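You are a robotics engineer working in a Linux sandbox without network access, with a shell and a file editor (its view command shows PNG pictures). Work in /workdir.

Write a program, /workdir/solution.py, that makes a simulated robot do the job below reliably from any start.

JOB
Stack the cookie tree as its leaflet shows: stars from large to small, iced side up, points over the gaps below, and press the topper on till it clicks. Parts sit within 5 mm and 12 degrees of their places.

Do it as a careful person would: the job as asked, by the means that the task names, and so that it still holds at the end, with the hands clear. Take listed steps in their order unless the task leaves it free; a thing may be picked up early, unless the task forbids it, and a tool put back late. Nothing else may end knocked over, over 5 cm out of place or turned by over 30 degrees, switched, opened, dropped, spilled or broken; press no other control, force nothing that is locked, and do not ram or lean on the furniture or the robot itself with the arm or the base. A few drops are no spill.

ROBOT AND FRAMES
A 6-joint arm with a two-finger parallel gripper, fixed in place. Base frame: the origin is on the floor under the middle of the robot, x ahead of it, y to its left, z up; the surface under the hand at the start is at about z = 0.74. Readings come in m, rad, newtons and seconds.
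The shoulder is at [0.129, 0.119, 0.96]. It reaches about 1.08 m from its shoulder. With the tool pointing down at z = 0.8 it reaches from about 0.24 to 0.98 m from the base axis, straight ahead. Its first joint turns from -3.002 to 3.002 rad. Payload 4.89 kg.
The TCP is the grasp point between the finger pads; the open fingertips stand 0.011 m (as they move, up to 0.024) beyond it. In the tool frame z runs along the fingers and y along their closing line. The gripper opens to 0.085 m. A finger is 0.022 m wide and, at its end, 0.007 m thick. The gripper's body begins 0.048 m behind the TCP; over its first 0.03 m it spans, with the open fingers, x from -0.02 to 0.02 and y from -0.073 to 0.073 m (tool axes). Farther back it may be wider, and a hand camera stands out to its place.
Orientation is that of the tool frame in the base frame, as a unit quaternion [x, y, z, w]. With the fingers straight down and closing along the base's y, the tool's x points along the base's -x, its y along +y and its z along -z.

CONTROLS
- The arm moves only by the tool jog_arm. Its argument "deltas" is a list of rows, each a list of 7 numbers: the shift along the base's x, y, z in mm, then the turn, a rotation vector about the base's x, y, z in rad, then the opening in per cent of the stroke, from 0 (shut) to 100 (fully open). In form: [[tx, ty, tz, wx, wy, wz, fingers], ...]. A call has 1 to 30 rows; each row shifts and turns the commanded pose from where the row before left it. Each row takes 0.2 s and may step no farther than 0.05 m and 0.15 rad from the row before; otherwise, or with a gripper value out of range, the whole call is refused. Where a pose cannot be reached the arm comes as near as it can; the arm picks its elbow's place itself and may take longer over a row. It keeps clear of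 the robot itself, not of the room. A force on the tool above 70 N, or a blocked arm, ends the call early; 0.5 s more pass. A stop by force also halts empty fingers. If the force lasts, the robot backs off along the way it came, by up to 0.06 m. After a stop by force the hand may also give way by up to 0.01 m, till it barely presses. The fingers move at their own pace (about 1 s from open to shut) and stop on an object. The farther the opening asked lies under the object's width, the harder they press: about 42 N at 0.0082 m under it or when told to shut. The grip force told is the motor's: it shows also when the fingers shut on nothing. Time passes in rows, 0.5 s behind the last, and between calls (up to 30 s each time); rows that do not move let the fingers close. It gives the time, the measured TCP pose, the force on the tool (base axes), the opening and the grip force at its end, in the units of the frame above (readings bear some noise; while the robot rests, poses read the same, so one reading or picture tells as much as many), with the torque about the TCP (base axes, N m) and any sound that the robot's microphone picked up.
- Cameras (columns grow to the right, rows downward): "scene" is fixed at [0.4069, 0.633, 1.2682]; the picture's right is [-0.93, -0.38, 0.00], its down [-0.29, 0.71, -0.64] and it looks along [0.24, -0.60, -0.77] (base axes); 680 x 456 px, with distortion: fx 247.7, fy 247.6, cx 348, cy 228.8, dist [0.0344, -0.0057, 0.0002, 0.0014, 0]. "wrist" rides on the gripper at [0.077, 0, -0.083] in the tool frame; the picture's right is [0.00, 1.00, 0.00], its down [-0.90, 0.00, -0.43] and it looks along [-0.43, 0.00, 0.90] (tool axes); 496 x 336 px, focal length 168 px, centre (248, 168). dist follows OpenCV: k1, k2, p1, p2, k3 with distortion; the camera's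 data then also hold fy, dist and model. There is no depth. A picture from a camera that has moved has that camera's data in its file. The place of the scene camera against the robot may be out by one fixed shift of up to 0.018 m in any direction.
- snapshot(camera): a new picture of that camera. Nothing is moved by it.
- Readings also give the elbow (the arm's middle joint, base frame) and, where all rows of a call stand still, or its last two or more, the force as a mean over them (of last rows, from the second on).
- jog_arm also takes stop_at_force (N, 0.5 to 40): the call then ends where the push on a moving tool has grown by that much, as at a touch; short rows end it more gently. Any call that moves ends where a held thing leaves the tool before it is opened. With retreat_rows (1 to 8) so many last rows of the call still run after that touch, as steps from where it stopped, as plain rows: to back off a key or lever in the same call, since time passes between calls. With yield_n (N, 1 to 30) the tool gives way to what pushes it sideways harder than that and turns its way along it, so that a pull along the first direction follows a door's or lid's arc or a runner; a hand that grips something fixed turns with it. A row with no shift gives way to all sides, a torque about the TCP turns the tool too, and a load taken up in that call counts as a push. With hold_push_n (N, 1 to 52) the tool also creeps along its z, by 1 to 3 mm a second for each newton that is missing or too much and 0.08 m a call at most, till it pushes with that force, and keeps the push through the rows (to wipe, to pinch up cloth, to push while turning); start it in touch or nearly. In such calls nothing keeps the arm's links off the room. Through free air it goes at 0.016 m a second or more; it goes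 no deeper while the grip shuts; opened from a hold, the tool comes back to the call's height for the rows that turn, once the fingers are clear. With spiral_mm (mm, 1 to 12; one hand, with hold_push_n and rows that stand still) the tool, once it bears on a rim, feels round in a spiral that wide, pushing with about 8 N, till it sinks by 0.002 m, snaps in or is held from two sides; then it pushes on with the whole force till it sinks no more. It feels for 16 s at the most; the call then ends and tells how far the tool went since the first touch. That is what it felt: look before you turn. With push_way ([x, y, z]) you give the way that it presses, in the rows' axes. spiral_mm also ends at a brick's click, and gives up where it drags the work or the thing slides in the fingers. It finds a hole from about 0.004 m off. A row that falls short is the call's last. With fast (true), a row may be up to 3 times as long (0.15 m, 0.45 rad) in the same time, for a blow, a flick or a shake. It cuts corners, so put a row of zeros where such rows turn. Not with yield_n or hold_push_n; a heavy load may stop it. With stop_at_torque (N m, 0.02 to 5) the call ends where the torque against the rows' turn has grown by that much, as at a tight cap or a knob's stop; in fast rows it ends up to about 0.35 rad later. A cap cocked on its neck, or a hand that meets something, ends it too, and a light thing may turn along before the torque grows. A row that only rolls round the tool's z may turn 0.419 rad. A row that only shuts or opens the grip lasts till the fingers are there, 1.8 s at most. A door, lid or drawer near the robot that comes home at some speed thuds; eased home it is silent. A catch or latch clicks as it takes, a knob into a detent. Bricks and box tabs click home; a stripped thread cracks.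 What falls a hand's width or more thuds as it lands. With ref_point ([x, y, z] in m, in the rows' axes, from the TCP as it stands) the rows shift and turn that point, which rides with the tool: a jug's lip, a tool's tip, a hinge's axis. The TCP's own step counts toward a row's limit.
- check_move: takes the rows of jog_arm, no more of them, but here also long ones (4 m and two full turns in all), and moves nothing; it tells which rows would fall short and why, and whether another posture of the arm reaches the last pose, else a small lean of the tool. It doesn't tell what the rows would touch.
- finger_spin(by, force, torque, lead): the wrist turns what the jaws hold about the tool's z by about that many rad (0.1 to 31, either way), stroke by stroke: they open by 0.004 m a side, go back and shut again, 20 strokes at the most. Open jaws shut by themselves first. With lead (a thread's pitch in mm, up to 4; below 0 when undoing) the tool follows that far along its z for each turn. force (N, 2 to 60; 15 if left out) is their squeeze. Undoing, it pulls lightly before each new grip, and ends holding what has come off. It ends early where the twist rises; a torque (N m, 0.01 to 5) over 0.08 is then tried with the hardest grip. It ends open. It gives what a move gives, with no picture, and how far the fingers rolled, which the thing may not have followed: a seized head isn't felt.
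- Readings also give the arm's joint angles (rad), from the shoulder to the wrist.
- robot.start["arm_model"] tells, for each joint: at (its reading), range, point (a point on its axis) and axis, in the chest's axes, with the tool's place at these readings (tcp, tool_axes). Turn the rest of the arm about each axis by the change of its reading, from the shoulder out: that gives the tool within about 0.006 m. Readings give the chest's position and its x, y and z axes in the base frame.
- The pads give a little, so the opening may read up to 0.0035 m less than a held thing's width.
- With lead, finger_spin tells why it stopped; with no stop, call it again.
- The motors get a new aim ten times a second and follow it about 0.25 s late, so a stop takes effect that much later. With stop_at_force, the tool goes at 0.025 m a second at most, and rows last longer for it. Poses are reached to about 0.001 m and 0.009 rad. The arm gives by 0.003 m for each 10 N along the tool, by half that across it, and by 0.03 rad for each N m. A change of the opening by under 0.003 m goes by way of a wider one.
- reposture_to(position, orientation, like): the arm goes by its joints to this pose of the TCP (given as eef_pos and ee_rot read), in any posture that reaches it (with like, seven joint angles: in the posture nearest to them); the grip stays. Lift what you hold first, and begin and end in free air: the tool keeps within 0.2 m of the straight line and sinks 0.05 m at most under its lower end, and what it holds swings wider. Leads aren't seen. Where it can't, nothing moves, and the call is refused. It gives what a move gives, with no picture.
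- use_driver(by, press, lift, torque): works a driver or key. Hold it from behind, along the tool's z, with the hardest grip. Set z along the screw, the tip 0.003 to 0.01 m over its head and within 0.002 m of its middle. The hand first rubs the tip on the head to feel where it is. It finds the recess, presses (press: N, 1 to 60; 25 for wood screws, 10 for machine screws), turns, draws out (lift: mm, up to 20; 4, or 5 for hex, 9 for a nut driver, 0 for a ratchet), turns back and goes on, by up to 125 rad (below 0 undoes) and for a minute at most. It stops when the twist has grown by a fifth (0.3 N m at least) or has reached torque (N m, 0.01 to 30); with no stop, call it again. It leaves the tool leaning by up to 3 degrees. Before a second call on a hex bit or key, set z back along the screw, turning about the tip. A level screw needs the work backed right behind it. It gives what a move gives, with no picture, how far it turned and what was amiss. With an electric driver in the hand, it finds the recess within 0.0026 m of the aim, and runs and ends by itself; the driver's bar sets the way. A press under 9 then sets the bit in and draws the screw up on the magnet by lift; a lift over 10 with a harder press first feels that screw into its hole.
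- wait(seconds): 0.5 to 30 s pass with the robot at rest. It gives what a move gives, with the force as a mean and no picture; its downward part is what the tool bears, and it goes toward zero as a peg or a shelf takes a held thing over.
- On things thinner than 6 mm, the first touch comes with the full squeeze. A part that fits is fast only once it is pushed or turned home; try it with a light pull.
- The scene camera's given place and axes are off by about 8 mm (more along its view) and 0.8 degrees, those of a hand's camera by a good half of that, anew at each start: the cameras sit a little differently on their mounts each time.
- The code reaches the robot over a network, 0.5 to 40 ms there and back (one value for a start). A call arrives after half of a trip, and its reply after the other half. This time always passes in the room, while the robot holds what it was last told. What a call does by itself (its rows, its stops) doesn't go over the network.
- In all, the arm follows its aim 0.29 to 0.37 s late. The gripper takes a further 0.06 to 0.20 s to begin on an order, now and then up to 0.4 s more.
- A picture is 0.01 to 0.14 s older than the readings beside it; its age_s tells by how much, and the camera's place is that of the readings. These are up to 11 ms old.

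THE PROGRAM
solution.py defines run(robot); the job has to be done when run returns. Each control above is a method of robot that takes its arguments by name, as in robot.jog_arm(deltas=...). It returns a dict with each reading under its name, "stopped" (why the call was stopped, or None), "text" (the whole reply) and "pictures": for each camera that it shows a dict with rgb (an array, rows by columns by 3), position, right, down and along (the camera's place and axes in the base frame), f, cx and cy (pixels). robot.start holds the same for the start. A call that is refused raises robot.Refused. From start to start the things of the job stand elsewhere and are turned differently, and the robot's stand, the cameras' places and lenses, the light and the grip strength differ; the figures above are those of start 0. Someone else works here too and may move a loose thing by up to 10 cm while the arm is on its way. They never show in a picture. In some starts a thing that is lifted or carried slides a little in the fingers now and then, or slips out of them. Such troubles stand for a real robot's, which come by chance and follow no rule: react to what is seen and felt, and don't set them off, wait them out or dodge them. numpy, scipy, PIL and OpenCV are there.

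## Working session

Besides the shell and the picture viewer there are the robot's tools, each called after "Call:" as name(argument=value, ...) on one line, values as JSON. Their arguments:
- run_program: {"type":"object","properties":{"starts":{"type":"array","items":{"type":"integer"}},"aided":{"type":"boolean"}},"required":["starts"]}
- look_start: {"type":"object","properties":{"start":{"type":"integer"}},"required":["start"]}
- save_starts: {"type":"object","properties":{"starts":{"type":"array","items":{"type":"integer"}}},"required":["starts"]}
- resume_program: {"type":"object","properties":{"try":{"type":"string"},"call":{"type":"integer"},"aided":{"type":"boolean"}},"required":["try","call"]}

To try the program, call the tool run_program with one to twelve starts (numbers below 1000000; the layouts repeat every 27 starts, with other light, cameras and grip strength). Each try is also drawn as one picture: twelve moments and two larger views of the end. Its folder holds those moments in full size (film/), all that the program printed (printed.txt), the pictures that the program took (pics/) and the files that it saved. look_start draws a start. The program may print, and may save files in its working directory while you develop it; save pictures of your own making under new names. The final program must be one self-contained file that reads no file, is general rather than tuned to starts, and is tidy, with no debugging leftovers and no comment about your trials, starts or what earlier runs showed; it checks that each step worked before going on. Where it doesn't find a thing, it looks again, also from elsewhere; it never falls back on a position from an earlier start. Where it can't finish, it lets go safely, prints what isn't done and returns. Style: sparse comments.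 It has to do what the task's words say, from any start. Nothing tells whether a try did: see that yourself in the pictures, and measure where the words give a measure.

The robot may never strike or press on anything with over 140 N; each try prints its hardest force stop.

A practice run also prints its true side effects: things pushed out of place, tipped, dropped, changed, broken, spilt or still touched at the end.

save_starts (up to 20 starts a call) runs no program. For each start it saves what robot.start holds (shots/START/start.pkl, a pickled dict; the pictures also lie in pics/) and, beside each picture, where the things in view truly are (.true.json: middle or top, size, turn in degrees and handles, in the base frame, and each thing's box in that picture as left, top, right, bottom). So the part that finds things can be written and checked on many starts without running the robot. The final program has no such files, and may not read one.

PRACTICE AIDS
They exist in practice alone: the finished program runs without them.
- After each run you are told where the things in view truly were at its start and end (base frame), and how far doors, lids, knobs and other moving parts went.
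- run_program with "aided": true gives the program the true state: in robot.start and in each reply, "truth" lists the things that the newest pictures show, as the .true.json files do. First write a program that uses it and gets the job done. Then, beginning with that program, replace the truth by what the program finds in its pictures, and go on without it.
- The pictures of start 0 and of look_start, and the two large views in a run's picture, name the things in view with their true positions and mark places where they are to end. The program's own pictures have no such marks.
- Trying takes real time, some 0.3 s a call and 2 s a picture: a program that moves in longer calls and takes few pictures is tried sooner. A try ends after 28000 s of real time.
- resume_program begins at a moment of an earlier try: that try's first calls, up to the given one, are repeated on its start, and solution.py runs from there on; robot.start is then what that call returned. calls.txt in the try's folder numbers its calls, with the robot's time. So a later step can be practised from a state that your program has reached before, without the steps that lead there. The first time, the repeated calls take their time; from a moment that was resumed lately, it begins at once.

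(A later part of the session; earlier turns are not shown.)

```bash
cd /workdir && cat src/f_find.py src/g_plan.py
```

```text
# ---------------------------------------------------------------- finding things

YELLOW = 0.63


def peaks(score, least, spacing, most):
    score = score.copy()
    for _ in range(most):
        cell = np.unravel_index(score.argmax(), score.shape)
        if score[cell] < least:
            break
        yield cell
        cv2.circle(score, (int(cell[1]), int(cell[0])), int(spacing / CELL), float("-inf"), -1)


def band_mean(image, inner, outer):
    reach = int(outer / CELL) + 1
    radius = np.hypot(*np.ogrid[-reach:reach + 1, -reach:reach + 1]) * CELL
    kernel = np.clip(np.minimum(radius - inner, outer - radius) / CELL + 0.5, 0, 1)
    return cv2.filter2D(image.astype(np.float32), -1, kernel / kernel.sum())


def hue(rgb):
    """Among warm colours: 0 for red, 1 for yellow."""
    return (rgb[..., 1] - rgb[..., 2]) / np.maximum(rgb[..., 0] - rgb[..., 2], 0.01)


def opened(mask, kernel):
    return cv2.morphologyEx(mask.astype(np.uint8), cv2.MORPH_OPEN, kernel)


def find_stand(views, shape):
    """The stand is a green disc with a rod."""
    rgb, sharpest = chart(views, TABLE + BASE_THICK)
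    green = (rgb[..., 1] - np.maximum(rgb[..., 0], rgb[..., 2] - 0.01)) / (rgb.sum(2) + 0.1)
    green = np.clip(green / 0.012, 0, 1) * (sharpest > 0.15)
    score = band_mean(green, 0, BASE_RADIUS) - 0.5 * band_mean(green, BASE_RADIUS + 0.01, BASE_RADIUS + 0.03)
    fits = [fit(Thing(shape, pose((*GRID[cell], TABLE))), views, FLAT, (16, 12, 8, 6, 4, 3, 2))
            for cell in peaks(score, 0.3, 0.1, 3)]
    return next((stand for stand in ranked(fits) if stand.match > 0.2), None)


def find_surface(views):
    """Height map of the table with its blue boards."""
    rgb, sharpest = chart(views, TABLE + BOARD_THICK)
    blue = (warmth(rgb) < -0.1) & (sharpest > 0.15)
    if blue.any():
        blue &= rgb[..., 2] - rgb[..., 0] > 0.5 * np.median((rgb[..., 2] - rgb[..., 0])[blue])
    surface = np.full(blue.shape, TABLE, np.float32)
    for contour in cv2.findContours(opened(blue, disc(0.012)), cv2.RETR_EXTERNAL, cv2.CHAIN_APPROX_NONE)[0]:
        if cv2.contourArea(contour) * CELL ** 2 > 0.02:
            box = cv2.boxPoints(cv2.minAreaRect(contour))
            paint(surface, GRID[0, 0] + CELL * box[:, ::-1], TABLE + BOARD_THICK)
    return surface


def find_leaflet(views, stand):
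    """Height map of the leaflet, which leans back from a long pale edge behind the stand."""
    rgb, sharpest = chart(views, TABLE)
    light = np.log(rgb.min(2) + 0.02)
    ahead, aside = (GRID - stand.frame[:2, 3]).transpose(2, 0, 1)
    plain = cv2.erode(((np.abs(warmth(rgb)) < 0.1) & (sharpest > 0.1)).astype(np.uint8), disc(0.006))
    step = np.clip(np.roll(light, -2, axis=0) - np.roll(light, 2, axis=0), -0.1, 0.25) * plain
    behind_stand = (ahead > 0.09) & (ahead < 0.48) & (np.abs(aside) < 0.2)
    half = int(LEAFLET_WIDTH / 2 / CELL)
    edges = []
    for rise in range(-16, 17):
        kernel = cv2.line(np.zeros((33, 2 * half + 1), np.float32), (0, 16 - rise), (2 * half, 16 + rise), 1)
        score = cv2.filter2D(step, -1, kernel / kernel.sum()) * behind_stand
        edges += [(score[cell], rise / half, *GRID[cell]) for cell in peaks(score, 0.06, 0.1, 1)]
    if not edges:
        return np.full(light.shape, TABLE, np.float32)
    _, slope, x, y = max(edges)
    depth = GRID[..., 0] - x - slope * (GRID[..., 1] - y)
    inside = (depth > -0.003) & (np.abs(GRID[..., 1] - y) < LEAFLET_WIDTH / 2 + 0.015)
    return (TABLE + inside * np.clip(1.5 * depth, 0.008, 0.28)).astype(np.float32)


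def leanings(frame, height, angle):
    """The frame raised a little and tipped about its middle in six directions."""
    middle = pose(height / 2 * UP)
    tips = [twist(np.r_[0.002 * UP, np.radians(angle) * level(heading)]) for heading in range(0, 360, 60)]
    return [frame @ middle @ tip @ inverse(middle) for tip in tips]


def best_fit(guesses, views, keep=3):
    """Try all guesses briefly, and the best of them in full."""
    rough = ranked(fit(guess, views, LOOSE, (7, 5, 3)) for guess in guesses)
    return ranked(fit(thing, views, LOOSE) for thing in rough[:keep])[0]


def best_size(star, views):
    """Go through the next sizes for as long as they match better."""
    first = STARS.index(star.shape)
    for shapes in (STARS[first + 1:], STARS[:first][::-1]):
        for shape in shapes:
            other = fit(Thing(shape, star.frame), views, LOOSE)
            if other.match <= star.match:
                break
            star = other
    return star


def icing(star, views):
    """Above 0 if the star's top shows the dots on its points, below if not, 0 if it is not seen from close by."""
    radius = star.shape.radius
    dots = carry(star.frame, circle(np.clip(0.0183, 0.61 * radius, 0.75 * radius), STAR_THICK, 6))
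    dough = carry(star.frame, circle(0.009, STAR_THICK))
    score = 0
    for view in views:
        sight = view.camera[:3, 3] - star.middle
        weight = max(unit(sight) @ star.frame[:3, 2] - 0.2, 0) * max(0.24 - np.linalg.norm(sight), 0)
        colours = [colours_at(points, [view]) for points in (dots, dough)]
        if weight and min(map(len, colours)) > 1:
            on_dots, on_dough = (np.median(rgb[:, 1] - rgb[:, 2]) for rgb in colours)
            score += weight * len(colours[0]) * (0.77 * on_dough - on_dots)
    return score


def size_and_side(star, views):
    """Both are told by the icing; a star that shows none keeps the size that it was taken for."""
    plain = []
    for side in (star, star.flipped()):
        side = fit(side, views, LOOSE)
        sized = best_size(side, views)
        score = icing(sized, views)
        if score > 0:
            return sized
        plain.append((score, side))
    return max(plain, key=lambda pair: pair[0])[1]


def star_template(shape, yaw):
    mask = np.zeros((4 * 71, 4 * 71), np.uint8)
    for piece, _ in shape.pieces:
        cells = 4 * (piece @ spin("z", yaw).T)[:, 1::-1] / CELL + 141.5
        cv2.fillConvexPoly(mask, cv2.convexHull(np.rint(cells).astype(np.int32)), 1)
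    inside = cv2.resize(mask.astype(np.float32), (71, 71), interpolation=cv2.INTER_AREA)
    around = cv2.dilate(inside, disc(0.012)) - cv2.dilate(inside, disc(0.002))
    return inside / inside.sum() - around / around.sum()


STAR_TEMPLATES = [[(yaw, star_template(shape, yaw)) for yaw in range(0, 60, 6)] for shape in STARS]


def star_guesses(rgb, surface, cell):
    brown = np.clip(warmth(rgb) / 0.05 - 1, 0, 1).astype(np.float32)
    patch = cv2.getRectSubPix(brown, (101, 101), (float(cell[1]), float(cell[0])))
    rated = []
    for shape, templates in zip(STARS, STAR_TEMPLATES):
        scores = np.array([cv2.matchTemplate(patch, template, cv2.TM_CCORR) for _, template in templates])
        turn, row, column = np.unravel_index(scores.argmax(), scores.shape)
        spot = GRID[cell] + CELL * np.array([row - 15, column - 15])
        frame = pose((*spot, surface[cell_of(spot)]), spin("z", templates[turn][0]))
        rated.append((scores.max(), Thing(shape, frame)))
    return [thing for score, thing in sorted(rated, key=lambda pair: -pair[0])[:2] if score > 0.4]


def topper_guesses(spot):
    upright = [pose(spot, spin("z", yaw)) for yaw in range(0, 180, 30)]
    lying = [pose(spot + height * UP, spin("ZYZ", [yaw, lean, roll])) @ pose(-0.019 * UP)
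             for yaw in range(0, 360, 20) for height, lean, roll in ((0.0097, 101, 0), (0.0133, 80, 90))]
    return [Thing(TOPPER, frame) for frame in upright + lying]


def rim_guesses(spot):
    frames = [pose(spot + RING_RADIUS * UP, spin("ZY", [heading, 90])) for heading in range(0, 180, 30)]
    return [Thing(RING, frame @ pose(-RING_THICK / 2 * UP)) for frame in frames]


def settle_on(guesses, views):
    """The best fit near these guesses, also leaning as on the edge of a board."""
    thing = best_fit(guesses, views)
    if thing.match < (0.75 if thing.shape is RING else 0.6) and thing.shape is not TOPPER:
        leaning = [Thing(guess.shape, frame) for guess in guesses for frame in
                   leanings(guess.frame, guess.shape.height, 30 if guess.shape is RING else 9)]
        thing = best_fit([thing] + leaning, views)
    return thing


def colours_at(points, views):
    """The colour of each of these points, as a median over the views that show it."""
    pixels = [view.project(points) for view in views]
    rgb = np.array([sample(view.rgb, where) for view, where in zip(views, pixels)])
    hidden = np.array([sample(view.clear, where) < 0.99 for view, where in zip(views, pixels)])
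    median = np.ma.median(np.ma.array(rgb, mask=hidden[..., None].repeat(3, 2)), axis=0)
    return median.filled(0)[~hidden.all(0)]


def is_white(ring, views):
    """Whether the upper side of a ring is colourless, and lighter than the ground or its hole."""
    ground = colours_at(ring.middle + circle(0.021, -0.006, 12), views).min(1)
    top = colours_at(carry(ring.frame, circle(0.0085, RING_THICK, 12)), views)
    hole = colours_at(carry(ring.frame, circle(0.0015, RING_THICK - 0.002, 4)), views)
    on_rim = lean_of(ring.frame) > 60
    if on_rim:
        tread = carry(ring.frame, circle(RING_RADIUS, RING_THICK / 2, 48))
        top = colours_at(tread[tread[:, 2].argsort()[-8:]], views)
    if len(top) < 3 or len(hole) < 1 or len(ground) < 3 + 3 * on_rim or np.mean(np.abs(warmth(top)) < 0.07) < 0.7:
        return False
    light = np.percentile(top.mean(1), 30)
    if on_rim:
        return light > 1.1 * np.percentile(ground, 85) and ring.match > 0.5
    return (light > 1.1 * np.median(ground) and light + ring.match > 1) or light > max(0.55, 1.5 * hole.mean())


def ring_shows(seat, views):
    """Whether the place of a ring on the rod is colourless, and lighter than what it would lie on."""
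    top = colours_at(carry(seat, circle(0.0085, RING_THICK)), views)
    below = colours_at(carry(seat, circle(0.02, 0)), views)
    return (min(len(top), len(below)) > 4 and np.mean(np.abs(warmth(top)) < 0.07) > 0.6
            and np.median(top[:, 2]) > 1.4 * np.median(below[:, 2]))


def is_real(thing, views, strictness=0.0):
    """Whether a fitted shape has enough of its edges, and the right colour all over."""
    shape = thing.shape
    if not views or thing.match < {"star": 0.25, "ring": 0.42, "topper": 0.33}[shape.kind] + strictness:
        return False
    if shape is RING:
        return is_white(thing, views)
    inner = circle(0.009, STAR_THICK * (1 + thing.frame[2, 2]) / 2)
    if shape is TOPPER:
        inner = np.vstack([0.55 * piece + 0.45 * piece.mean(0) for piece, _ in shape.pieces])
    rgb = colours_at(carry(thing.frame, inner), views)
    if len(rgb) < 10 or np.mean(warmth(rgb) > 0.07) < 0.85:
        return False
    return (np.median(hue(rgb)) > YELLOW) == (shape is TOPPER)


def find_parts(views, surface, area, known):
    """Stars, rings and the topper that lie on this surface in this area, other than the known things."""
    smooth = cv2.GaussianBlur(surface, (0, 0), 4)
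    rgb, sharpest = chart(views, smooth + STAR_THICK, area)
    area = (area & (sharpest > 0.25)).astype(np.uint8)
    found = []

    def consider(guesses):
        nearest = best_views(views, guesses[0].middle, 4) if guesses else []
        if nearest:
            thing = settle_on(guesses, nearest)
            if thing.shape in STARS:
                thing = best_size(thing, nearest)
                if icing(thing, nearest) < 0:
                    return
            if is_real(thing, nearest) and all(
                    np.linalg.norm(thing.middle - other.middle) > 0.015 for other in known + found):
                found.append(thing)
                paint(area, thing.points, 0)

    for thing in known:
        if thing.middle[2] > surface[cell_of(thing.middle)]:
            paint(area, thing.points, 0)
    warm, yellow = warmth(rgb) > 0.1, hue(rgb) > YELLOW
    for cell in peaks(band_mean(warm * ~yellow * area, 0.005, 0.015), 0.5, 0.02, 40):
        if area[cell]:
            consider(star_guesses(rgb, smooth, cell))
    pale = rgb.min(2)
    rim = band_mean(pale, 0.006, 0.011)
    score = (2 * rim - band_mean(pale, -1, 0.004) - band_mean(pale, 0.014, 0.019)) / (rim + 0.1)
    white = (np.abs(band_mean(warmth(rgb), 0.006, 0.011)) < 0.08) & (rim > 0.3)
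    for cell in peaks(score * area * white, 0.15, 0.018, 16):
        consider([Thing(RING, pose((*GRID[cell], smooth[cell])))])
    if sum(thing.shape is RING for thing in known + found) < len(STARS):
        rgb = chart(views, smooth + 0.022, area)[0]
        white = np.abs(band_mean(warmth(rgb), -1, 0.006)) < 0.08
        score = (band_mean(rgb.min(2), -1, 0.006) - band_mean(rgb.min(2), 0.02, 0.026)) / (rim + 0.1)
        for cell in peaks(score * area * white, 0.2, 0.025, 5):
            consider(rim_guesses(np.append(GRID[cell], smooth[cell])))
    if not any(thing.shape is TOPPER for thing in known):
        blobs = cv2.morphologyEx((yellow & warm).astype(np.uint8), cv2.MORPH_CLOSE, disc(0.004))
        count, labels, sizes, _ = cv2.connectedComponentsWithStats(blobs)
        for k in range(1, count):
            blob = (labels == k) & (area > 0)
            if blob.sum() * CELL ** 2 > 0.0002 and sizes[k, 2:4].max() * CELL < 0.1:
                spot = GRID[blob].mean(0)
                consider(topper_guesses(np.append(spot, smooth[cell_of(spot)])))
    return found


def unexplained(view, shape, known):
    """A picture that is 1 where the shape's colour shows, -1 where it doesn't and 0 on known things."""
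    rgb = cv2.GaussianBlur(view.rgb, (0, 0), 0.7)
    coloured = np.clip(warmth(rgb) / 0.03 - 3, -1, 1)
    coloured[(hue(rgb) > YELLOW) != (shape is TOPPER)] = -1
    coloured = cv2.morphologyEx(coloured, cv2.MORPH_CLOSE, np.ones((3, 3)))
    return cv2.GaussianBlur(coloured * view.without(known).clear, (0, 0), 1)


def find_tumbled(shape, views, area, known):
    """A star or the topper in any pose: first where its colour is left over, then how it fills that place."""
    pictures = [unexplained(view, shape, known) for view in views]

    def filled(points):
        return sum(sample(picture, view.project(points)) for picture, view in zip(pictures, views))

    places = []
    for height in np.arange(TABLE + 0.008, TABLE + ROD_TOP, 0.01):
        score = np.zeros(area[::3, ::3].shape, np.float32)
        spots = GRID[::3, ::3][area[::3, ::3]]
        score[area[::3, ::3]] = np.maximum(filled(np.c_[spots, np.full(len(spots), height)]), 0) ** 2
        score = cv2.GaussianBlur(score, (0, 0), 1.5)
        cell = np.unravel_index(score.argmax(), score.shape)
        places.append((score[cell], *GRID[::3, ::3][cell], height))
    place = np.array(max(places)[1:])

    centre = shape.height / 2 * UP
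    inner = np.vstack([0.85 * piece[::len(piece) // 16 + 1] + 0.15 * piece.mean(0) for piece, _ in shape.pieces]) - centre
    random = np.random.default_rng(0)
    turns = Rotation.from_quat(random.normal(size=(4000, 4))).as_matrix()
    middles = place + random.normal(0, 0.25 * shape.radius, (4000, 3))
    for spread in (0.25, 0.18, 0.12, 0.08, 0.05, 0.03, 0.02):
        points = inner @ turns.transpose(0, 2, 1) + middles[:, None]
        score = filled(points).mean(1) - 100 * np.maximum(TABLE - points[..., 2].min(1), 0)
        best = np.argsort(-score)[:50]
        guesses = [Thing(shape, pose(middles[k] - turns[k] @ centre, turns[k])) for k in best[::5]]
        turns = Rotation.from_rotvec(random.normal(0, spread, (2000, 3))).as_matrix() @ turns[best].repeat(40, 0)
        middles = middles[best].repeat(40, 0) + random.normal(0, 0.6 * spread * shape.radius, (2000, 3))
    return guesses


# ---------------------------------------------------------------- grips

class Grip:
    """A tool pose in a part's frame; a firm grip holds the part well enough to mount it."""

    def __init__(self, contact, heading, tilt, width, cost, firm=True, face=np.eye(4)):
        axes = aim(heading, tilt)
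        side = np.copysign(1, tilt)
        overlap = np.interp(abs(tilt), [0, 20, 30], [PAD, 0.005, 0.003])
        edge = np.array([side * PAD, 0, fingertip(width - 0.003)])
        self.tool = face @ pose(contact - side * overlap * level(heading) - axes @ edge, axes)
        self.pivot = pose(contact + 0.005 * UP, spin("z", heading))
        self.width, self.cost, self.firm = width, cost + abs(tilt - 22) / 40, firm
        self.heading, self.face = yaw_of(face @ self.pivot), face
        self.low, self.style = contact[2], (tilt, width, contact[2])


HOVER = 0.045
TILTS = (0, 20, 27, 34, 43)
LIFTS = ((0.001, 0), (0.003, 1), (0.005, 2.5))


def ring_grips():
    """Across its middle; the last ones are for a ring that stands on its rim."""
    headings = range(0, 360, 15)
    flat = [Grip(low * UP, heading, tilt, 2 * RING_RADIUS, cost)
            for heading in headings for tilt in TILTS for low, cost in LIFTS]
    on_rim = [Grip(-0.002 * UP - 0.002 * level(heading) * np.sign(tilt), heading, tilt, 2 * RING_RADIUS, 5, False)
              for heading in headings for tilt in (45, -45, -60)]
    return flat + on_rim


def star_grips(radius):
    """On two points, opposite or nearer together; those from the plain side are for turning it over."""
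    grips = []
    for half, extra in ((90, 0), (60, 0.4), (30, 0.7)):
        back, side, _ = spin("z", half) @ [radius, STAR_TIP * (half < 90), 0]
        for heading, tilt, (low, cost) in itertools.product(range(half, half + 360, 60), TILTS, LIFTS):
            if 2 * side < STROKE - 0.008:
                place = (low * UP - back * level(heading), heading, tilt, 2 * side)
                grips.append(Grip(*place, cost + extra))
                grips.append(Grip(*place, cost + 1 - extra + 5 * (tilt < 40), False, flip(STAR_THICK)))
    return grips


def topper_grips():
    """On the faces of its plate; the others are for standing it up or bringing it nearer."""
    grips = [Grip((SOCKET_HEIGHT + 0.002) * UP, heading, tilt, PLATE_THICK, abs(tilt) / 12)
             for heading in (90, 270) for tilt in (0, 12, -12, 25)]
    grips += [Grip(0.001 * UP, heading + turn, tilt, 2 * SOCKET_RADIUS, 2, False)
              for heading in (90, 270) for turn in (-15, 0, 15) for tilt in (40, -52, -60)]
    aside, rise, _ = PLATE_RADIUS * level(18)
    points = (TOPPER_HEIGHT - PLATE_RADIUS + rise) * UP
    for side in (0, 180):
        grips += [Grip(points - 0.007 * UP, side, tilt, 2 * aside, 2, False) for tilt in (0, 25)]
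        lying = pose(points, spin("ZY", [side, 101])) @ pose(-0.0067 * UP)
        ways = ((0, 27, 2.3), (0, 36, 2), (180, -46, 2), (0, 0, 6), (180, 0, 6), (180, 20, 6))
        for (heading, tilt, cost), (low, extra) in itertools.product(ways, LIFTS):
            contact = (low + 0.0005) * UP + 0.003 * level(heading) * np.sign(tilt)
            grips.append(Grip(contact, heading, tilt, 2 * aside, cost + extra, False, lying))
    return grips


GRIPS = {RING: ring_grips(), TOPPER: topper_grips(), **{star: star_grips(star.radius) for star in STARS}}


def awkwardness(tools):
    """How far tool poses are from facing away from the robot."""
    return np.array([abs(tool_angles(tool)[0] - bearing(tool[:3, 3])) / 70 for tool in tools])


def other_side(tool):
    """A heading for a second view, turned from this tool's towards the easy side."""
    heading = tool_angles(tool)[0]
    return heading - np.copysign(48, heading - bearing(tool[:3, 3]))


Pick = namedtuple("Pick", "cost part grip tool opening direct")


def pick_options(space, part, failed):
    """Each Pick that the hand can make, best first; those like the failed tool poses come last."""
    picks = []
    grips = GRIPS[part.shape]
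    for width in {grip.width for grip in grips}:
        left = [grip for grip in grips if grip.width == width]
        for room, margin, cost in ((0.014, 0.004, 0), (0.007, 0.002, 1.5)):
            opening = min(width + room, STROKE)
            tools = np.array([part.frame @ grip.tool for grip in left]).reshape(-1, 4, 4)
            free = tools[:, 2, 2] < -0.45
            for rise, span in ((0, opening), (0, width - 0.003), (0.015, opening)):
                free[free] = space.free(pose(rise * UP) @ tools[free], span, margin=margin)
            free[free] = space.free(pose(HOVER * UP) @ tools[free], opening, margin=0.004, gap=0.002)
            for grip, tool in zip(itertools.compress(left, free), tools[free]):
                repeats = sum(apart(tool, other) < 0.02 and np.linalg.norm(tool - other) < 0.6 for other in failed)
                total = cost + grip.cost + awkwardness([tool])[0] + 1.5 * repeats
                picks.append(Pick(total, part, grip, tool, opening, False))
            left = list(itertools.compress(left, ~free))
    return sorted(picks, key=lambda pick: pick.cost)


def mount_pose(space, seats, grip):
    """The seat, of those given, at which this grip best slides the part down the rod."""
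    tools = np.array([seat @ grip.tool for seat in seats])
    drop = space.rod[-1, 2] + HOVER - seats[0][2, 3]
    for k in np.argsort(awkwardness(tools)):
        way = np.array([shifted(tools[k], rise * UP) for rise in np.linspace(0, drop, 12)])
        if all(space.free(way, gap, threaded=True).all() for gap in (grip.width - 0.003, grip.width + 0.012)):
            return seats[k]
    return None
```

```bash
cd /workdir && sed -n 1,330p src/h_job.py
```

```text
# ---------------------------------------------------------------- the table

class Bench:
    """Keeps track of what is where, by looking with the wrist camera."""

    def __init__(self, robot):
        self.robot, self.arm = robot, Arm(robot)
        self.eye = Eye(robot.start["pictures"]["wrist"], self.arm.tool)
        self.surface = np.full(GRID.shape[:2], TABLE, np.float32)
        self.ground = self.surface + 0.05
        self.leaflet = self.area = self.stand = self.held = None
        self.parts, self.tree, self.sightings = [], [], []

    @property
    def wanted(self):
        return ORDER[len(self.tree)]

    def space(self, apart_from=None):
        return Space(self.ground, [part for part in self.parts + self.tree if part is not apart_from], self.stand)

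    def go(self, *goals, opening=None):
        """Go to the first of these poses to which there is a free way."""
        arm, space = self.arm, self.space()
        opening = arm.opening if opening is None else opening
        if opening < arm.opening:
            arm.grip(opening)
        arm.target = pose(arm.tool[:3, 3], arm.target[:3, :3])
        for goal in goals:
            way = space.route(arm.target, goal, arm.width, self.held)
            if way:
                arm.follow(way + [goal])
                if opening > arm.opening:
                    arm.grip(opening)
                return
        raise NoWay("there is no free way for the hand")

    def look(self):
        picture = self.robot.snapshot(camera="wrist")["pictures"]["wrist"]
        load = self.held and Thing(self.held.shape, self.arm.tool @ self.held.frame)
        return View(self.eye, picture, self.arm.width, load)

    def look_at(self, point, heading, tilt):
        """A picture from about this side with the fingertips over the point, in a list."""
        changes = itertools.product(range(-60, 61, 20), (-15, 0, 15, 30), (0, 0.03, 0.06, 0.1), (0, 0.04, 0.1))
        changes = sorted(changes, key=lambda c: abs(c[0]) + abs(c[1]) + 700 * c[2] + 900 * c[3])
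        goals = np.array([pose(point - back * level(heading + turn) + rise * UP, aim(heading + turn, tilt + lean))
                          for turn, lean, back, rise in changes])
        free = self.space().free(goals, self.arm.width if self.held else STROKE, self.held, 0.006, 0.006)
        try:
            self.go(*goals[free][:4], opening=None if self.held else STROKE)
        except NoWay:
            return []
        return [self.look()]

    def look_over(self, part, heading):
        return self.look_at(np.append(part.middle[:2], part.points[:, 2].max() + 0.05), heading, 15)

    def uncovered(self, views, height=TABLE):
        """The views without the rod and the tree, as far as it stands over this height."""
        over = [part for part in self.tree if part.middle[2] > height]
        return [view.without([self.stand, *over]) for view in views]

    def move_stand(self, frame):
        shift = frame[:3, 3] - (self.stand.frame[:3, 3] if self.stand else 0)
        self.stand = Thing(STAND, pose(frame[:3, 3]))
        for part in self.tree:
            part.frame = shifted(part.frame, shift)

    def find_stand(self):
        for x, y, heading in ((0.55, 0.15, 0), (0.5, -0.15, 0), (0.45, 0.4, 0), (0.7, 0.15, 30)):
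            self.go(pose((x, y, 1.1), aim(heading, 0)), opening=None if self.held else STROKE)
            stand = find_stand([self.look().without([])], self.bare_stand())
            if stand:
                return self.move_stand(stand.frame)
        raise GiveUp("the stand was not found")

    def bare_stand(self):
        return stand_shape(sum(part.shape.height for part in self.tree))

    def fit_stand(self, views):
        clear = [view.without(self.tree[1::2]) for view in views]
        first = Thing(self.bare_stand(), self.stand.frame)
        return ranked(fit(first, clear, FLAT, (*wide, 4, 3, 2, 2, 1, 1)) for wide in ((), (12, 9, 6)))[0]

    def confirm_stand(self, views):
        stand = self.fit_stand(views)
        if stand.match < 0.42:
            raise Setback("the stand is not where it was")
        self.move_stand(stand.frame)

    def calibrate_on_stand(self, views):
        top = self.stand.frame[:3, 3] + (ROD_TOP + 0.04) * UP
        for turn, tilt in ((-60, 25), (0, 35), (0, 0), (60, 20)):
            views += self.look_at(top - 0.02 * level(bearing(top) + turn), bearing(top) + turn, tilt)
        calibrate(self.eye, [(self.stand, views, FLAT)], (10, 8, 6, 4, 3, 2, 2, 1))
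        edges, matches = equations(self.stand, views, 1)[2].T
        if matches[edges > 100].min(initial=1) < 0.2:
            self.eye.seat = np.eye(4)
            raise Setback("the stand was moved")
        self.eye.keen = np.clip(matches[-4:].mean() / 0.58, 0.55, 1)

    def survey(self, shift=(0, 0), views=()):
        """Look over the whole table and list the loose parts anew."""
        views = list(views)
        for ahead, aside, heading in ((-0.15, 0.36, 0), (0.11, 0.32, 35), (0.1, 0.08, 0), (0.11, -0.3, -30),
                                      (-0.15, -0.38, -20), (-0.17, -0.14, 0), (-0.17, 0.12, 0)):
            views += self.look_at(self.stand.frame[:3, 3] + [ahead + shift[0], aside + shift[1], 0.25], heading, 0)
        if not self.sightings:
            self.calibrate_on_stand(views)
            self.map_table(self.uncovered(views))
        clear, before = self.uncovered(views), self.parts
        self.parts = find_parts(clear, self.surface, self.area & ~around(self.stand.middle, 0.02), self.tree)
        if not self.sightings:
            self.sightings = [(copy.copy(self.stand), views, FLAT)]
            self.sightings += [(copy.copy(part), best_views(clear, part.middle, 6), FREE) for part in self.parts]
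            calibrate(self.eye, self.sightings)
            self.move_stand(self.sightings[0][0].frame)
        self.find_fallen(views, self.sort_out(before))
        self.sort_out(before)
        self.mark_clutter(clear)

    def sort_out(self, before):
        """Keep no more parts of a shape than there can be; tells which shapes are missing."""
        def trust(part):
            return part.match + 0.3 * any(old.shape is part.shape and apart(old.frame, part.frame) < 0.01 for old in before)

        missing = ORDER[len(self.tree) + bool(self.held):]
        parts, self.parts = sorted(self.parts, key=trust, reverse=True), []
        for part in parts:
            if part.shape in missing:
                missing.remove(part.shape)
                self.parts.append(part)
        return missing

    def find_fallen(self, views, missing):
        """Look for the next part in odd places and poses, unless it was plainly seen."""
        shape = self.wanted
        if shape is RING and RING in missing:
            stars = [part for part in self.tree[-1:] + self.parts if part.shape in STARS]
            supports = [(self.stand, TABLE + BASE_THICK)] + [(star, star.points[:, 2].max()) for star in stars]
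            for support, top in supports:
                found = find_parts(self.uncovered(views, top), np.full_like(self.surface, top),
                                   around(support.middle, support.shape.radius + 0.005), self.parts + self.tree)
                self.parts += [part for part in found if part.shape is RING]
        elif not (shape is RING or self.held or any(p.shape is shape and p.match > 0.42 for p in self.parts)):
            known = [self.stand] + self.tree + [part for part in self.parts if part.shape is not shape]
            guesses = find_tumbled(shape, views, self.area, known)
            nearest = best_views(self.uncovered(views, guesses[0].points[:, 2].min()), guesses[0].middle, 5)
            part = settle_on(guesses, nearest)
            if is_real(part, nearest):
                self.parts.append(part)

    def map_table(self, views):
        self.surface = find_surface(views)
        self.leaflet = find_leaflet(views, self.stand)
        ahead, aside = (GRID - self.stand.frame[:2, 3]).transpose(2, 0, 1)
        self.area = (self.leaflet <= TABLE) & (GRID[..., 0] > 0.26) & (ahead < 0.45) & (np.abs(aside) < 0.62)

    def mark_clutter(self, views):
        """Whatever else is coloured counts as an obstacle, and so do the outskirts of the table."""
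        rgb, _ = chart(views, TABLE + 0.006, self.area)
        known = Space(self.surface, self.parts, self.stand).under(GRID, 0.016) > TABLE
        clutter = opened((np.abs(warmth(rgb)) > 0.13) & self.area & ~known, np.ones((2, 2), np.uint8))
        outskirts = np.clip(1.2 * (np.abs(GRID[..., 1] - self.stand.frame[1, 3]) - 0.58), 0, 0.25)
        layers = [self.surface, self.leaflet, TABLE + 0.018 * clutter, TABLE + outskirts]
        self.ground = np.max(layers, axis=0).astype(np.float32)

    def confirm(self, part, views):
        """Refine a part from close by and look for newcomers around it; tells if it is still there."""
        clear = self.uncovered(views, part.points[:, 2].min())
        guesses = [part]
        if part.shape is TOPPER:
            guesses += topper_guesses(np.append(part.middle[:2], part.points[:, 2].min()))
        seen = settle_on(guesses, clear)
        if seen.shape in STARS:
            seen = size_and_side(seen, clear)
        there = is_real(seen, clear, 0.05)
        if there:
            if len(views) > 1 and len(self.sightings) < 24 and seen.match > 0.55:
                self.sightings.append((seen, clear, FREE))
                calibrate(self.eye, self.sightings, (1, 1))
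            part.shape, part.frame, part.match = seen.shape, seen.frame, seen.match
        else:
            self.parts.remove(part)
        near = self.area & around(part.middle, 0.11 if there else 0.2)
        for new in find_parts(self.uncovered(views), self.surface, near, self.parts + self.tree):
            self.parts = [old for old in self.parts if old.shape is RING or old.shape is not new.shape or old is part]
            self.parts.append(new)
        return there


# ---------------------------------------------------------------- the job

GIVE = 1.2


def name_of(shape):
    return f"{2000 * shape.radius:.0f} mm star" if shape in STARS else shape.kind


class Builder(Bench):
    def __init__(self, robot):
        super().__init__(robot)
        self.grip = self.way_out = None
        self.failed_picks, self.tries, self.surplus = [], 0, 0
        self.lost, self.shaken = True, False
        self.turn = 90.0

    def seats(self, shape):
        """The frames in which the next part may sit on the tree."""
        height = BASE_THICK + sum(part.shape.height for part in self.tree)
        if shape is RING:
            yaws = range(0, 360, 15)
        elif shape is TOPPER:
            yaws = self.turn + np.array([-90, 90])
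        else:
            yaws = self.turn + 30 * STARS.index(shape) + np.arange(0, 360, 60)
        return [pose(self.stand.frame[:3, 3] + height * UP, spin("z", yaw)) for yaw in yaws]

    def plan(self, part):
        """The best Pick for a part; a direct one can take it onto the rod."""
        space, seats, mounts = self.space(part), self.seats(part.shape), {}
        picks = pick_options(space, part, self.failed_picks)
        if part.shape is RING and lean_of(part.frame) > 60:
            other = part.flipped()
            others = pick_options(space, other, self.failed_picks)
            if others and (not picks or others[0].cost < picks[0].cost):
                part.frame, picks = other.frame, [pick._replace(part=part) for pick in others]

        def mountable(grip):
            key = grip if part.shape is TOPPER else grip.style
            if key not in mounts:
                mounts[key] = mount_pose(space, seats, grip) is not None
            return mounts[key]

        direct = (pick._replace(direct=True) for pick in picks if pick.grip.firm and mountable(pick.grip))
        others = (pick._replace(cost=pick.cost + 10) for pick in picks)
        return next((pick for options in (direct, others) for pick in itertools.islice(options, 6)
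                     if space.route(self.arm.target, shifted(pick.tool, HOVER * UP), pick.opening)), None)

    def choose(self, shape):
        """The best Pick for a part of this shape; if there is none, look closer, then all over again."""
        def candidates():
            return [part for part in self.parts if part.shape is shape]

        def picks():
            return sorted(filter(None, map(self.plan, candidates())),
                          key=lambda pick: (apart(pick.part.frame, self.stand.frame) > BASE_RADIUS, pick.cost))

        for shift in (None, (0, 0), (-0.06, 0.06), (0.04, -0.08)):
            if shift:
                self.survey(shift)
            if found := picks():
                return found[0]
            for part in candidates():
                views = [view for turn in (-40, 40) for view in self.look_over(part, bearing(part.middle) + turn)]
                if self.confirm(part, views) and (found := picks()):
                    return found[0]
        raise GiveUp(f"no {name_of(shape)} was found within reach")

    def fetch(self, shape):
        """Pick up a part of this shape; tells if the grip will do for the rod."""
        pick = self.choose(shape)
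        part = pick.part
        views = self.look_over(part, other_side(pick.tool))
        try:
            for _ in range(4):
                hover = shifted(pick.tool, HOVER * UP)
                roomy = self.space().free(hover, STROKE, None, 0.004, 0.002)[0]
                self.go(hover, opening=STROKE if roomy else pick.opening)
                views.append(self.look())
                if not self.confirm(part, views[-3:]) or part.shape is not shape:
                    raise Setback(f"the {name_of(shape)} is not where it was")
                better = self.plan(part)
                if better is None:
                    raise Setback(f"there is no room to grip the {name_of(shape)}")
                step, pick = difference(pick.tool, better.tool), better
                if np.linalg.norm(step[:3]) < 0.008 and np.linalg.norm(step[3:]) < 0.3:
                    break
            self.go(shifted(pick.tool, HOVER * UP), opening=pick.opening)
            self.take(pick)
        except Setback:
            self.failed_picks.append(pick.tool)
            raise
        self.parts.remove(part)
        self.back_out()
        return pick.direct

    def take(self, pick):
        """Go straight down and close the fingers on the part."""
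        arm, grip, shape = self.arm, pick.grip, pick.part.shape
        self.way_out = arm.target
        stopped = arm.lower(arm.target[2, 3] - pick.tool[2, 3] - 0.004, 0.01, 6)
        if not stopped:
            arm.settle(shifted(pick.tool, 0.004 * UP))
            stopped = arm.lower(0.004, 0.002, 6)
        if stopped and arm.tool[2, 3] > pick.tool[2, 3] + 0.002:
            raise Setback("the fingers met something on the way down")
        arm.grip(grip.width - 0.009)
        if not -0.0045 < arm.width - grip.width < 0.003:
            arm.grip(max(arm.width + 0.005, pick.opening))
            raise Setback(f"the fingers missed the {name_of(shape)}")
        self.held, self.grip = Thing(shape, inverse(grip.tool)), grip
        self.held.frame[[0, 2], 3] = (inverse(arm.tool) @ pick.part.frame)[[0, 2], 3]

    def back_out(self):
        if self.way_out is not None:
            self.arm.follow([self.way_out], 0.02)
            self.way_out = None

    def let_go(self):
        self.arm.grip(self.grip.width + 0.012)
        self.held = None

    def lower_to(self, height, **options):
        """Lower the held part till its lowest point is at this height or on something; tells how far it is off."""
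        def to_go():
            return carry(self.arm.tool @ self.held.frame, self.held.shape.points)[:, 2].min() - height

        for short, step, force in ((0.006, 0.005, 6), (0, 0.002, 4)):
            if to_go() > short and self.arm.lower(to_go() - short, step, force, **options):
                break
        return to_go()

    def free_spots(self, radius):
        """Places on the table with room all round, the handiest first."""
        even = cv2.erode(self.surface, disc(radius + 0.012)) == self.surface
        empty = self.space().under(GRID, radius + 0.05) == self.surface
```

```bash
cd /workdir && sed -n 330,600p src/h_job.py; cat src/x_log.py src/x_drop.py
```

```text
        empty = self.space().under(GRID, radius + 0.05) == self.surface
        usable = even & empty & self.area & ~around(self.stand.middle, 0.18)
        reach = np.linalg.norm(GRID - SHOULDER[:2], axis=2)
        cost = (np.linalg.norm(GRID - self.arm.tool[:2, 3], axis=2) + 2 * np.abs(reach - 0.58)
                + 0.2 * (self.surface == TABLE))
        return [(*GRID[cell], self.surface[cell]) for cell in peaks(np.where(usable, -cost, -9), -5, 0.04, 30)]

    def set_aside(self):
        """Put the held part down upright, else leaning so that it topples upright, else as it lay."""
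        space, shape, grip = self.space(), self.held.shape, self.grip
        foot = pose((shape.points @ level(grip.heading)).max() * level(grip.heading), spin("z", grip.heading))
        leans = (0,) if shape is TOPPER else (0, 25, 45, 55, 63)
        ways = [(np.eye(4), foot @ pose(rotation=spin("y", lean)) @ inverse(foot)) for lean in leans]
        ways.append((inverse(grip.face),) * 2)
        rise = max(0, 0.001 - grip.low)
        for (resting, leaning), spot in itertools.product(ways, self.free_spots(shape.radius)):
            frames = np.array([pose(spot, spin("z", yaw)) for yaw in range(0, 360, 15)])
            tools = pose((rise + 0.002) * UP) @ frames @ leaning @ inverse(self.held.frame)
            free = tools[:, 2, 2] < -0.22
            free[free] = space.free(tools[free], grip.width + 0.012, margin=0.006)
            free[free] = space.free(pose(HOVER * UP) @ tools[free], self.arm.width, self.held, 0.01, 0.005)
            parts = [Thing(shape, frame @ resting) for frame in frames[free]]
            next_picks = [min((pick.cost for pick in pick_options(space, part, [])), default=9) for part in parts]
            for best in np.argsort(awkwardness(tools[free]) + next_picks)[:2]:
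                with contextlib.suppress(NoWay):
                    self.go(shifted(tools[free][best], HOVER * UP))
                    self.way_out = self.arm.target
                    self.lower_to(spot[2] + rise)
                    self.let_go()
                    self.parts.append(parts[best])
                    return self.back_out()
        raise GiveUp(f"there is no free spot for the {name_of(shape)}")

    def check_load(self, view):
        """Find out how far the part has sunk or hinged in the fingers."""
        load, pivot = view.load, self.grip.pivot

        def moved(six):
            return load.frame @ pivot @ twist(six) @ inverse(pivot)

        slack, hinges = (HINGED, (0, 0.14, -0.14, -0.3)) if load.shape in STARS else (SINKING, (0,))
        guesses = [(0, 0, 0, 0, hinge, 0) for hinge in hinges] + [(0, 0, -0.005, 0, 0, 0)]
        seen = ranked(fit(Thing(load.shape, moved(six)), [view], slack, pivot=pivot) for six in guesses)[0]
        if seen.match < 0.25:
            raise Setback(f"the {name_of(load.shape)} has shifted in the fingers")
        change = difference(load.frame @ pivot, seen.frame @ pivot) * [0, 0, 1, 0, slack is HINGED, 1]
        self.held.frame = inverse(self.arm.tool) @ moved(change)

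    def mount(self):
        """Carry the held part over the rod and down to its seat."""
        arm, shape = self.arm, self.held.shape
        seat = mount_pose(self.space(), self.seats(shape), self.grip)
        if seat is None:
            raise Setback("there is no room for the hand at the tree")

        def tool_at(height):
            return pose(self.stand.frame[:3, 3] + height * UP, seat[:3, :3]) @ inverse(self.held.frame)

        self.go(tool_at(ROD_TOP + 0.025))
        view = self.look()
        stand = self.fit_stand([view])
        if self.tries or stand.match < 0.45 or apart(stand.frame, self.stand.frame) > 0.002:
            over_rod = self.stand.frame[:3, 3] + (ROD_TOP + 0.05 + shape.height / 2) * UP
            self.lost = True
            self.confirm_stand([view] + self.look_at(over_rod, other_side(arm.tool), 20))
            self.lost = False
            self.go(tool_at(ROD_TOP + 0.025))
            view = self.look()
        self.check_load(view)
        self.way_out = tool_at(ROD_TOP + 0.025)
        arm.follow([tool_at(ROD_TOP + 0.006)], 0.01)
        arm.settle(tool_at(ROD_TOP + 0.006))
        if shape is TOPPER:
            self.press(seat[2, 3])
        else:
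            self.thread(seat)
            if self.lower_to(seat[2, 3] - 0.0005, yield_n=GIVE) > 0.005:
                self.lost = True
                raise Setback(f"the {name_of(shape)} did not reach its seat")
        self.leave_rod()

    def thread(self, seat):
        """Get the part over the tip of the rod. A star that misses it hinges up without much force."""
        arm, shape = self.arm, self.held.shape
        barred = arm.lower(0.022, 0.001, 4, yield_n=GIVE)
        if shape in STARS and not barred:
            self.check_load(self.look())
        part = arm.tool @ self.held.frame
        if barred or part[2, 3] > TABLE + ROD_TOP - 0.009:
            raise Setback(f"the {name_of(shape)} did not go onto the rod")
        if lean_of(part) > 4:
            arm.follow([pose(part[:3, 3], seat[:3, :3]) @ inverse(self.held.frame)])

    def press(self, height):
        arm = self.arm
        arm.clicked = False
        for force in (4, 4, 4, 8, 14, 20):
            to_go = (arm.tool @ self.held.frame)[2, 3] - height
            if force > 4 and to_go > 0.006:
                break
            arm.lower(to_go + 0.001 + force / 3000, 0.001, force, yield_n=GIVE)
            if arm.clicked:
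                return
        raise Setback("the topper did not click")

    def leave_rod(self):
        self.let_go()
        self.way_out = shifted(self.arm.target, 0.02 * UP - 0.04 * self.arm.target[:3, 2])
        self.back_out()

    def find_on_rod(self, shape, views):
        """The next part as these views show it in its seat, or None."""
        seat = self.seats(shape)[0]
        yaws = {RING: [0], TOPPER: range(0, 180, 30)}.get(shape, range(0, 60, 10))
        rises = (0, 0.006) if shape is TOPPER else (0,)
        part = ranked(fit(Thing(shape, seat @ pose(rise * UP, spin("z", yaw))), views, ON_ROD)
                      for yaw in yaws for rise in rises)[0]
        near = np.linalg.norm((part.frame - seat)[:3, 3]) < 0.005 + rises[-1]
        shows = ring_shows(seat, views) if shape is RING else shape is TOPPER or icing(part, views) >= 0
        return part if near and shows and part.match > 0.33 else None

    def look_at_seat(self, shape):
        seat = self.seats(shape)[0][:3, 3]
        headings = bearing(seat) + np.array([-30, 30])
        return [view for heading in headings
                for view in self.look_at(seat - 0.05 * level(heading) + 0.07 * UP, heading, 20)]

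    def accept(self, shape, views):
        """Count the next part as done if it is seen in its seat, after putting it right if need be."""
        part = self.find_on_rod(shape, views)
        if part is None:
            return False
        seat = min(self.seats(shape), key=lambda seat: np.linalg.norm(seat - part.frame))
        turn = wrap(yaw_of(seat) - yaw_of(part.frame))
        if shape is TOPPER and not self.arm.clicked:
            self.take_on_rod(shape, [pose((*seat[:2, 3], part.frame[2, 3]), spin("z", yaw_of(part.frame)))])
            self.press(seat[2, 3])
        elif shape in STARS and abs(turn) > 4.5:
            frames = [seat @ pose(0.0005 * UP, spin("z", angle)) for angle in np.linspace(-turn, 0, 10)]
            self.take_on_rod(shape, frames)
            self.arm.send(np.array(frames) @ inverse(self.held.frame))
        else:
            self.tree.append(Thing(shape, seat))
            self.failed_picks, self.tries, self.surplus = [], 0, 0
            return True
        self.leave_rod()
        raise Setback(f"the {name_of(shape)} had to be put right")

    def take_on_rod(self, shape, frames):
        """Grip a part that sits on the rod in the first of these frames, with room to reach the last."""
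        space, first = self.space(), frames[0]
        grips = [grip for grip in GRIPS[shape] if (first @ grip.tool)[2, 2] < -0.45]
        for grip in sorted(grips, key=lambda grip: (not grip.firm, grip.cost + awkwardness([first @ grip.tool])[0])):
            if all(mount_pose(space, [frame], grip) is not None for frame in (first, frames[-1])):
                pick = Pick(0, Thing(shape, first), grip, first @ grip.tool, min(grip.width + 0.012, STROKE), True)
                self.go(shifted(pick.tool, (TABLE + ROD_TOP + 0.03 - first[2, 3]) * UP), opening=pick.opening)
                return self.take(pick)
        raise GiveUp(f"the {name_of(shape)} could not be put right on the rod")

    def take_off(self, part):
        """Lift a part off the rod."""
        self.lost = True
        self.take_on_rod(part.shape, [part.frame])
        self.arm.send(line(self.arm.target, self.way_out, 0.006), yield_n=GIVE)
        self.back_out()
        self.lost = False

    def check_tree(self):
        """Measure how the stars are turned; tells how many parts must come off to reach one that is wrong."""
        self.lost = True
        views = self.look_at_seat(self.wanted)
        self.confirm_stand(views)
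        self.lost = self.shaken = False
        for k in reversed(range(1, len(self.tree), 2)):
            star, clear = self.tree[k], [view.without([self.stand] + self.tree[k + 1:]) for view in views]
            fits = [fit(Thing(star.shape, star.frame @ pose(rotation=spin("z", turn))), clear, TURNING, (3, 2, 1, 1))
                    for turn in range(0, 60, 10)]
            fits[0].match += 0.07
            star.frame = pose(star.frame[:3, 3], spin("z", yaw_of(ranked(fits)[0].frame)))
        turns = np.array([yaw_of(star.frame) - 30 * k - self.turn for k, star in enumerate(self.tree[1::2])])
        if abs(shift := wrap(turns[0], 60)) > 5:
            self.turn, turns = self.turn + shift, turns - shift
        wrong = np.maximum(np.abs(wrap(turns, 60)), np.abs(wrap(np.diff(turns, prepend=0), 60))) > 8
        return len(self.tree) - 2 * wrong.argmax() - 1 if wrong.any() else 0

    def take_stock(self):
        """Get to a known state with empty fingers, whatever happened before."""
        if self.held and not self.arm.holding():
            self.held, self.lost = None, True
        self.back_out()
        if self.lost:
            self.find_stand()
            shape, views = self.wanted, []
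            if self.sightings and not self.held:
                self.shaken = True
                views = self.look_at_seat(shape)
                self.confirm_stand(views)
            if not (views and self.accept(shape, views)):
                self.survey(views=views)
            self.lost = False
        if self.held:
            self.set_aside()

    def add(self, shape):
        if self.fetch(shape):
            self.mount()
            self.lost = True
            self.lost = not self.accept(shape, [self.look()])

    def go_on(self):
        """Put the next part on the tree, or take one off that is in the way."""
        shape = self.wanted
        if len(self.tree) > 1 and not self.surplus and (shape is TOPPER or self.shaken and not self.tries):
            self.surplus = self.check_tree()
        stuck = [part for part in self.parts if apart(part.frame, self.stand.frame) < 0.008]
        if stuck:
            self.parts.remove(stuck[0])
            self.take_off(stuck[0])
        elif self.surplus:
            self.surplus -= 1
            self.take_off(self.tree.pop())
        else:
            self.add(shape)

    def build(self):
        for _ in range(150):
            done = len(self.tree)
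            if done == len(ORDER):
                return
            if self.tries == 12:
                break
            try:
                self.take_stock()
                if len(self.tree) == done:
                    self.go_on()
            except Setback as why:
                print(f"Trying again: {why}.")
            self.tries += len(self.tree) == done
        raise GiveUp(f"the {name_of(self.wanted)} could not be put on")

    def withdraw(self):
        """Put down what is still held and take the hand away."""
        def empty_hand():
            if self.held:
                self.set_aside()

        def rise():
            self.go(pose(self.arm.tool[:3, 3] * [0.85, 1, 0] + 1.1 * UP, aim(bearing(self.arm.tool[:3, 3]), 0)))

        for step in (self.back_out, empty_hand, rise):
            with contextlib.suppress(Setback, GiveUp, self.robot.Refused):
                step()


def run(robot):
    builder = Builder(robot)
    try:
        builder.build()
    except (GiveUp, robot.Refused) as why:
        left = ", ".join(name_of(shape) for shape in ORDER[len(builder.tree):])
        print(f"Not done: {why}. Not on the tree: {left}.")
    builder.withdraw()


import pickle, time, traceback
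LOG=[]; PICS=[]
_run=run
class Spy:
    def __init__(s,r): s.r=r; s.start=r.start; s.Refused=r.Refused; s.n=0; s.t=0; s.truth=None
    def jog_arm(s,**k):
        o=s.r.jog_arm(**k); s.n+=1; s.t=o['time_s']; s.last=o
        known=('time_s','eef_pos','ee_rot','contact_force','mean force','ft_torque','width','finger_force','joint angles','elbow','joints allow','chest')
        extra=[l.replace('the force on the tool changed by as much as was asked','touch').split('; the commanded')[0] for l in o['text'].split('\n') if not l.startswith(known)]
        LOG.append((s.n,k,{a:b for a,b in o.items() if a!='pictures'}))
        if extra or o['stopped']: print('   [%d] %s F%s w%.4f z%.4f'%(s.n,extra,o['contact_force'],o['width'],o['eef_pos'][2]))
        return o
    def snapshot(s,**k):
        o=s.r.snapshot(**k); s.n+=1; s.truth=o.get('truth')
        p=dict(o['pictures'][k['camera']]); p['rgb']=cv2.imencode('.png',p['rgb'])[1]
        PICS.append(dict(n=s.n,pic=p,truth=s.truth,reply={a:b for a,b in getattr(s,'last',s.start).items() if a not in('pictures','truth','arm_model')},stage=list(STAGE),
            seat=B[0].eye.seat,held=B[0].held and (name_of(B[0].held.shape),B[0].held.frame),stand=B[0].stand and B[0].stand.frame,level=len(B[0].tree)))
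        return o
    def __getattr__(s,a): return getattr(s.r,a)
STAGE=[]; B=[]; SPY=[]
def desc(t): return '%s(%.3f,%.3f,%.4f l%.0f q%.2f)'%(name_of(t.shape).replace(' mm star','s').replace('ring','r'),*t.frame[:3,3],lean_of(t.frame),t.match)
def hook(cls,name,after=None,before=None):
    f=getattr(cls,name)
    def g(self,*a,**k):
        STAGE.append(name)
        try:
            if before: before(self,*a,**k)
            r=f(self,*a,**k)
            if after: after(self,r,*a,**k)
            return r
        finally: STAGE.pop()
    setattr(cls,name,g)
OUT=[]
def print(*a): OUT.append(' '.join(map(str,a)))
def P(*a): print('[%d %.0fs]'%(SPY[0].n,SPY[0].t),*a)
_init=Bench.__init__
def init(self,robot): B.append(self); _init(self,robot)
Bench.__init__=init
hook(Bench,'survey',lambda s,r,*a,**k:P('survey',len(s.parts),' '.join(desc(t) for t in sorted(s.parts,key=lambda t:t.shape is not s.wanted)[:17 if not s.tree else 8])))
FIRST={}
def keep(s,r,*a,**k):
    if not FIRST: FIRST.update(parts=[(name_of(t.shape),t.frame.copy()) for t in s.parts],stand=s.stand.frame.copy(),ground=s.ground.copy(),surface=s.surface.copy(),area=s.area.copy(),leaflet=s.leaflet.copy(),tool=s.arm.tool.copy())
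hook(Bench,'survey',keep)
hook(Builder,'fetch',lambda s,r,sh:P('  fetched',r,'style','%d %.0f %.0f'%(s.grip.style[0],s.grip.style[1]*1000,s.grip.style[2]*1000),'ang',tool_angles(s.arm.tool).round(),'w %.4f'%s.arm.width,'off',((s.held.frame-inverse(s.grip.tool))[:3,3]*1000).round(1)))
def truly(t):
    L=[x for x in SPY[0].truth or [] if t.shape.kind in x['name'] and np.linalg.norm(x['centre']-t.middle)<.02]
    return ' '.join('TRUE d%s tilt %s size %.0f'%(((t.middle-x['centre'])*1e3).round(),x['tilt'],x['size'][0]*1e3) for x in L[:1])
hook(Builder,'take',None,lambda s,p:P('  take',desc(p.part),truly(p.part)))
hook(Builder,'add',None,lambda s,sh:P('ADD',len(s.tree),name_of(sh)))
hook(Builder,'set_aside',lambda s,r:P('  aside',desc(s.parts[-1])))
hook(Builder,'mount')
hook(Builder,'thread'); hook(Builder,'press'); hook(Builder,'take_stock')
FITS=[]
_fit0=fit
def fit(*a,**k):
    r=_fit0(*a,**k); FITS.append(r); del FITS[:-12]; return r
def loadinfo(s,r,v):
    d=difference(v.load.frame@s.grip.pivot,s.arm.tool@s.held.frame@s.grip.pivot)
    P('  load q%.2f'%max(t.match for t in FITS[-(5 if s.held.shape in STARS else 2):]),'up %.1f hinge %.1f yaw %.1f'%(d[2]*1e3,-np.degrees(d[4]),np.degrees(d[5])))
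hook(Builder,'check_load',loadinfo)
hook(Builder,'let_go',None,lambda s:P('  let go at',desc(Thing(s.held.shape,s.arm.tool@s.held.frame)),'F',s.arm.reply['contact_force'],'ang',tool_angles(s.arm.tool).round()))
def insp(s,r,sh,vs):
    t=ranked(FITS[-(1 if sh is RING else 12 if sh is TOPPER else 6):])[0]; q=t.match
    P('  inspect',r is not None,len(vs),desc(t),'q%.2f'%q,'dyaw %.1f'%wrap(yaw_of(t.frame)-yaw_of(s.seats(sh)[0]),60),'dz %.1f'%(1000*(t.frame[2,3]-s.seats(sh)[0][2,3])))
hook(Builder,'find_on_rod',insp)
hook(Builder,'take_on_rod',None,lambda s,t,a:P('  TURN' if 'take_off' not in STAGE else '  OFF',name_of(t)))
hook(Builder,'take_off')
def treeinfo(s,r):
    tr={int(round((.114-x['size'][0])/.01)):x['yaw'] for p in PICS[-2:] for x in p['truth'] or [] if 'star' in x['name'] and x['centre'][2]>.77}
    P('  tree surplus',r,'turn %.0f'%s.turn,' '.join('%.0f(%s)'%(wrap(yaw_of(t.frame)-30*k-s.turn,60),'%.0f'%wrap(tr[k]-30*k-s.turn,60) if k in tr else '?') for k,t in enumerate(s.tree[1::2])))
hook(Builder,'check_tree',treeinfo)
hook(Bench,'calibrate_on_stand',lambda s,r,v:P('keen %.2f'%s.eye.keen))
hook(Bench,'fit_stand',lambda s,r,v:P('  stand',len(v),'q%.2f'%r.match,((r.frame-s.stand.frame)[:2,3]*1e3).round(1)))
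STATES={}
def state(s):
    th=lambda t:t and (ORDER.index(t.shape),t.frame.copy())
    STATES[SPY[0].n]=dict(tree=[th(t) for t in s.tree],parts=[th(t) for t in s.parts],stand=s.stand and s.stand.frame.copy(),held=th(s.held),grip=s.held and GRIPS[s.held.shape].index(s.grip),
        way_out=s.way_out,target=s.arm.target,opening=s.arm.opening,lost=s.lost,tries=s.tries,seat=s.eye.seat.copy())
hook(Builder,'take_stock',None,state)
_fit=fit
def run(robot):
    spy=Spy(robot); SPY.append(spy)
    try: _run(spy)
    except Exception: print(traceback.format_exc())
    P('END',len(B[0].tree),'cpu %.0f'%time.process_time())
    for k in range(0,len(PICS),90): pickle.dump(PICS[k:k+90],open('P%02d.pkl'%(k//90),'wb'))
    flips={(round(x['size'][0]*1e3),x['tilt']) for p in PICS[-12:] for x in p['truth'] or [] if 'star' in x['name'] and x['centre'][2]>.77 and x['tilt']>8}
    OUT[-1]+=' tilted %s'%flips if flips else ''
    pickle.dump(dict(states=STATES,first=FIRST,log=LOG,pics=[],eye=(B[0].eye.gain,B[0].eye.offset,B[0].eye.seat,B[0].eye.keen),ground=B[0].ground,surface=B[0].surface),open('D.pkl','wb'))
    open('log.txt','w').write('\n'.join(OUT)+'\n')
    __import__('builtins').print('\n'.join([l[:200] for l in OUT if l.startswith(('Try','Not','Trace')) or 'TURN' in l][-3:]+OUT[-1:]))


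DROPPED=set(); RNG=[]
_jog=Spy.jog_arm
def jog(s,**k):
    b=B[0]
    if not RNG: RNG.append(np.random.default_rng(int(np.asarray(s.start['pictures']['wrist']['rgb'],int).sum())))
    if STAGE[-1:]==['mount'] and b.held and len(b.tree) not in DROPPED and len(k['deltas'])>6:
        DROPPED.add(len(b.tree))
        if b.held.shape is not RING or RNG[0].random()<.6:
            n=int(RNG[0].integers(3,len(k['deltas'])+1))
            rows=[list(r) for r in k['deltas'][:n]]
            for r in rows[-2:]: r[6]=min(100,r[6]+24)
            o=dict(_jog(s,deltas=rows)); o['stopped']='dropped on purpose; '
            P('DROP',name_of(b.held.shape),'row',n,'of',len(k['deltas']),np.round(o['eef_pos'],3),'stand',b.stand.frame[:2,3].round(3))
            return o
    return _jog(s,**k)
Spy.jog_arm=jog
```

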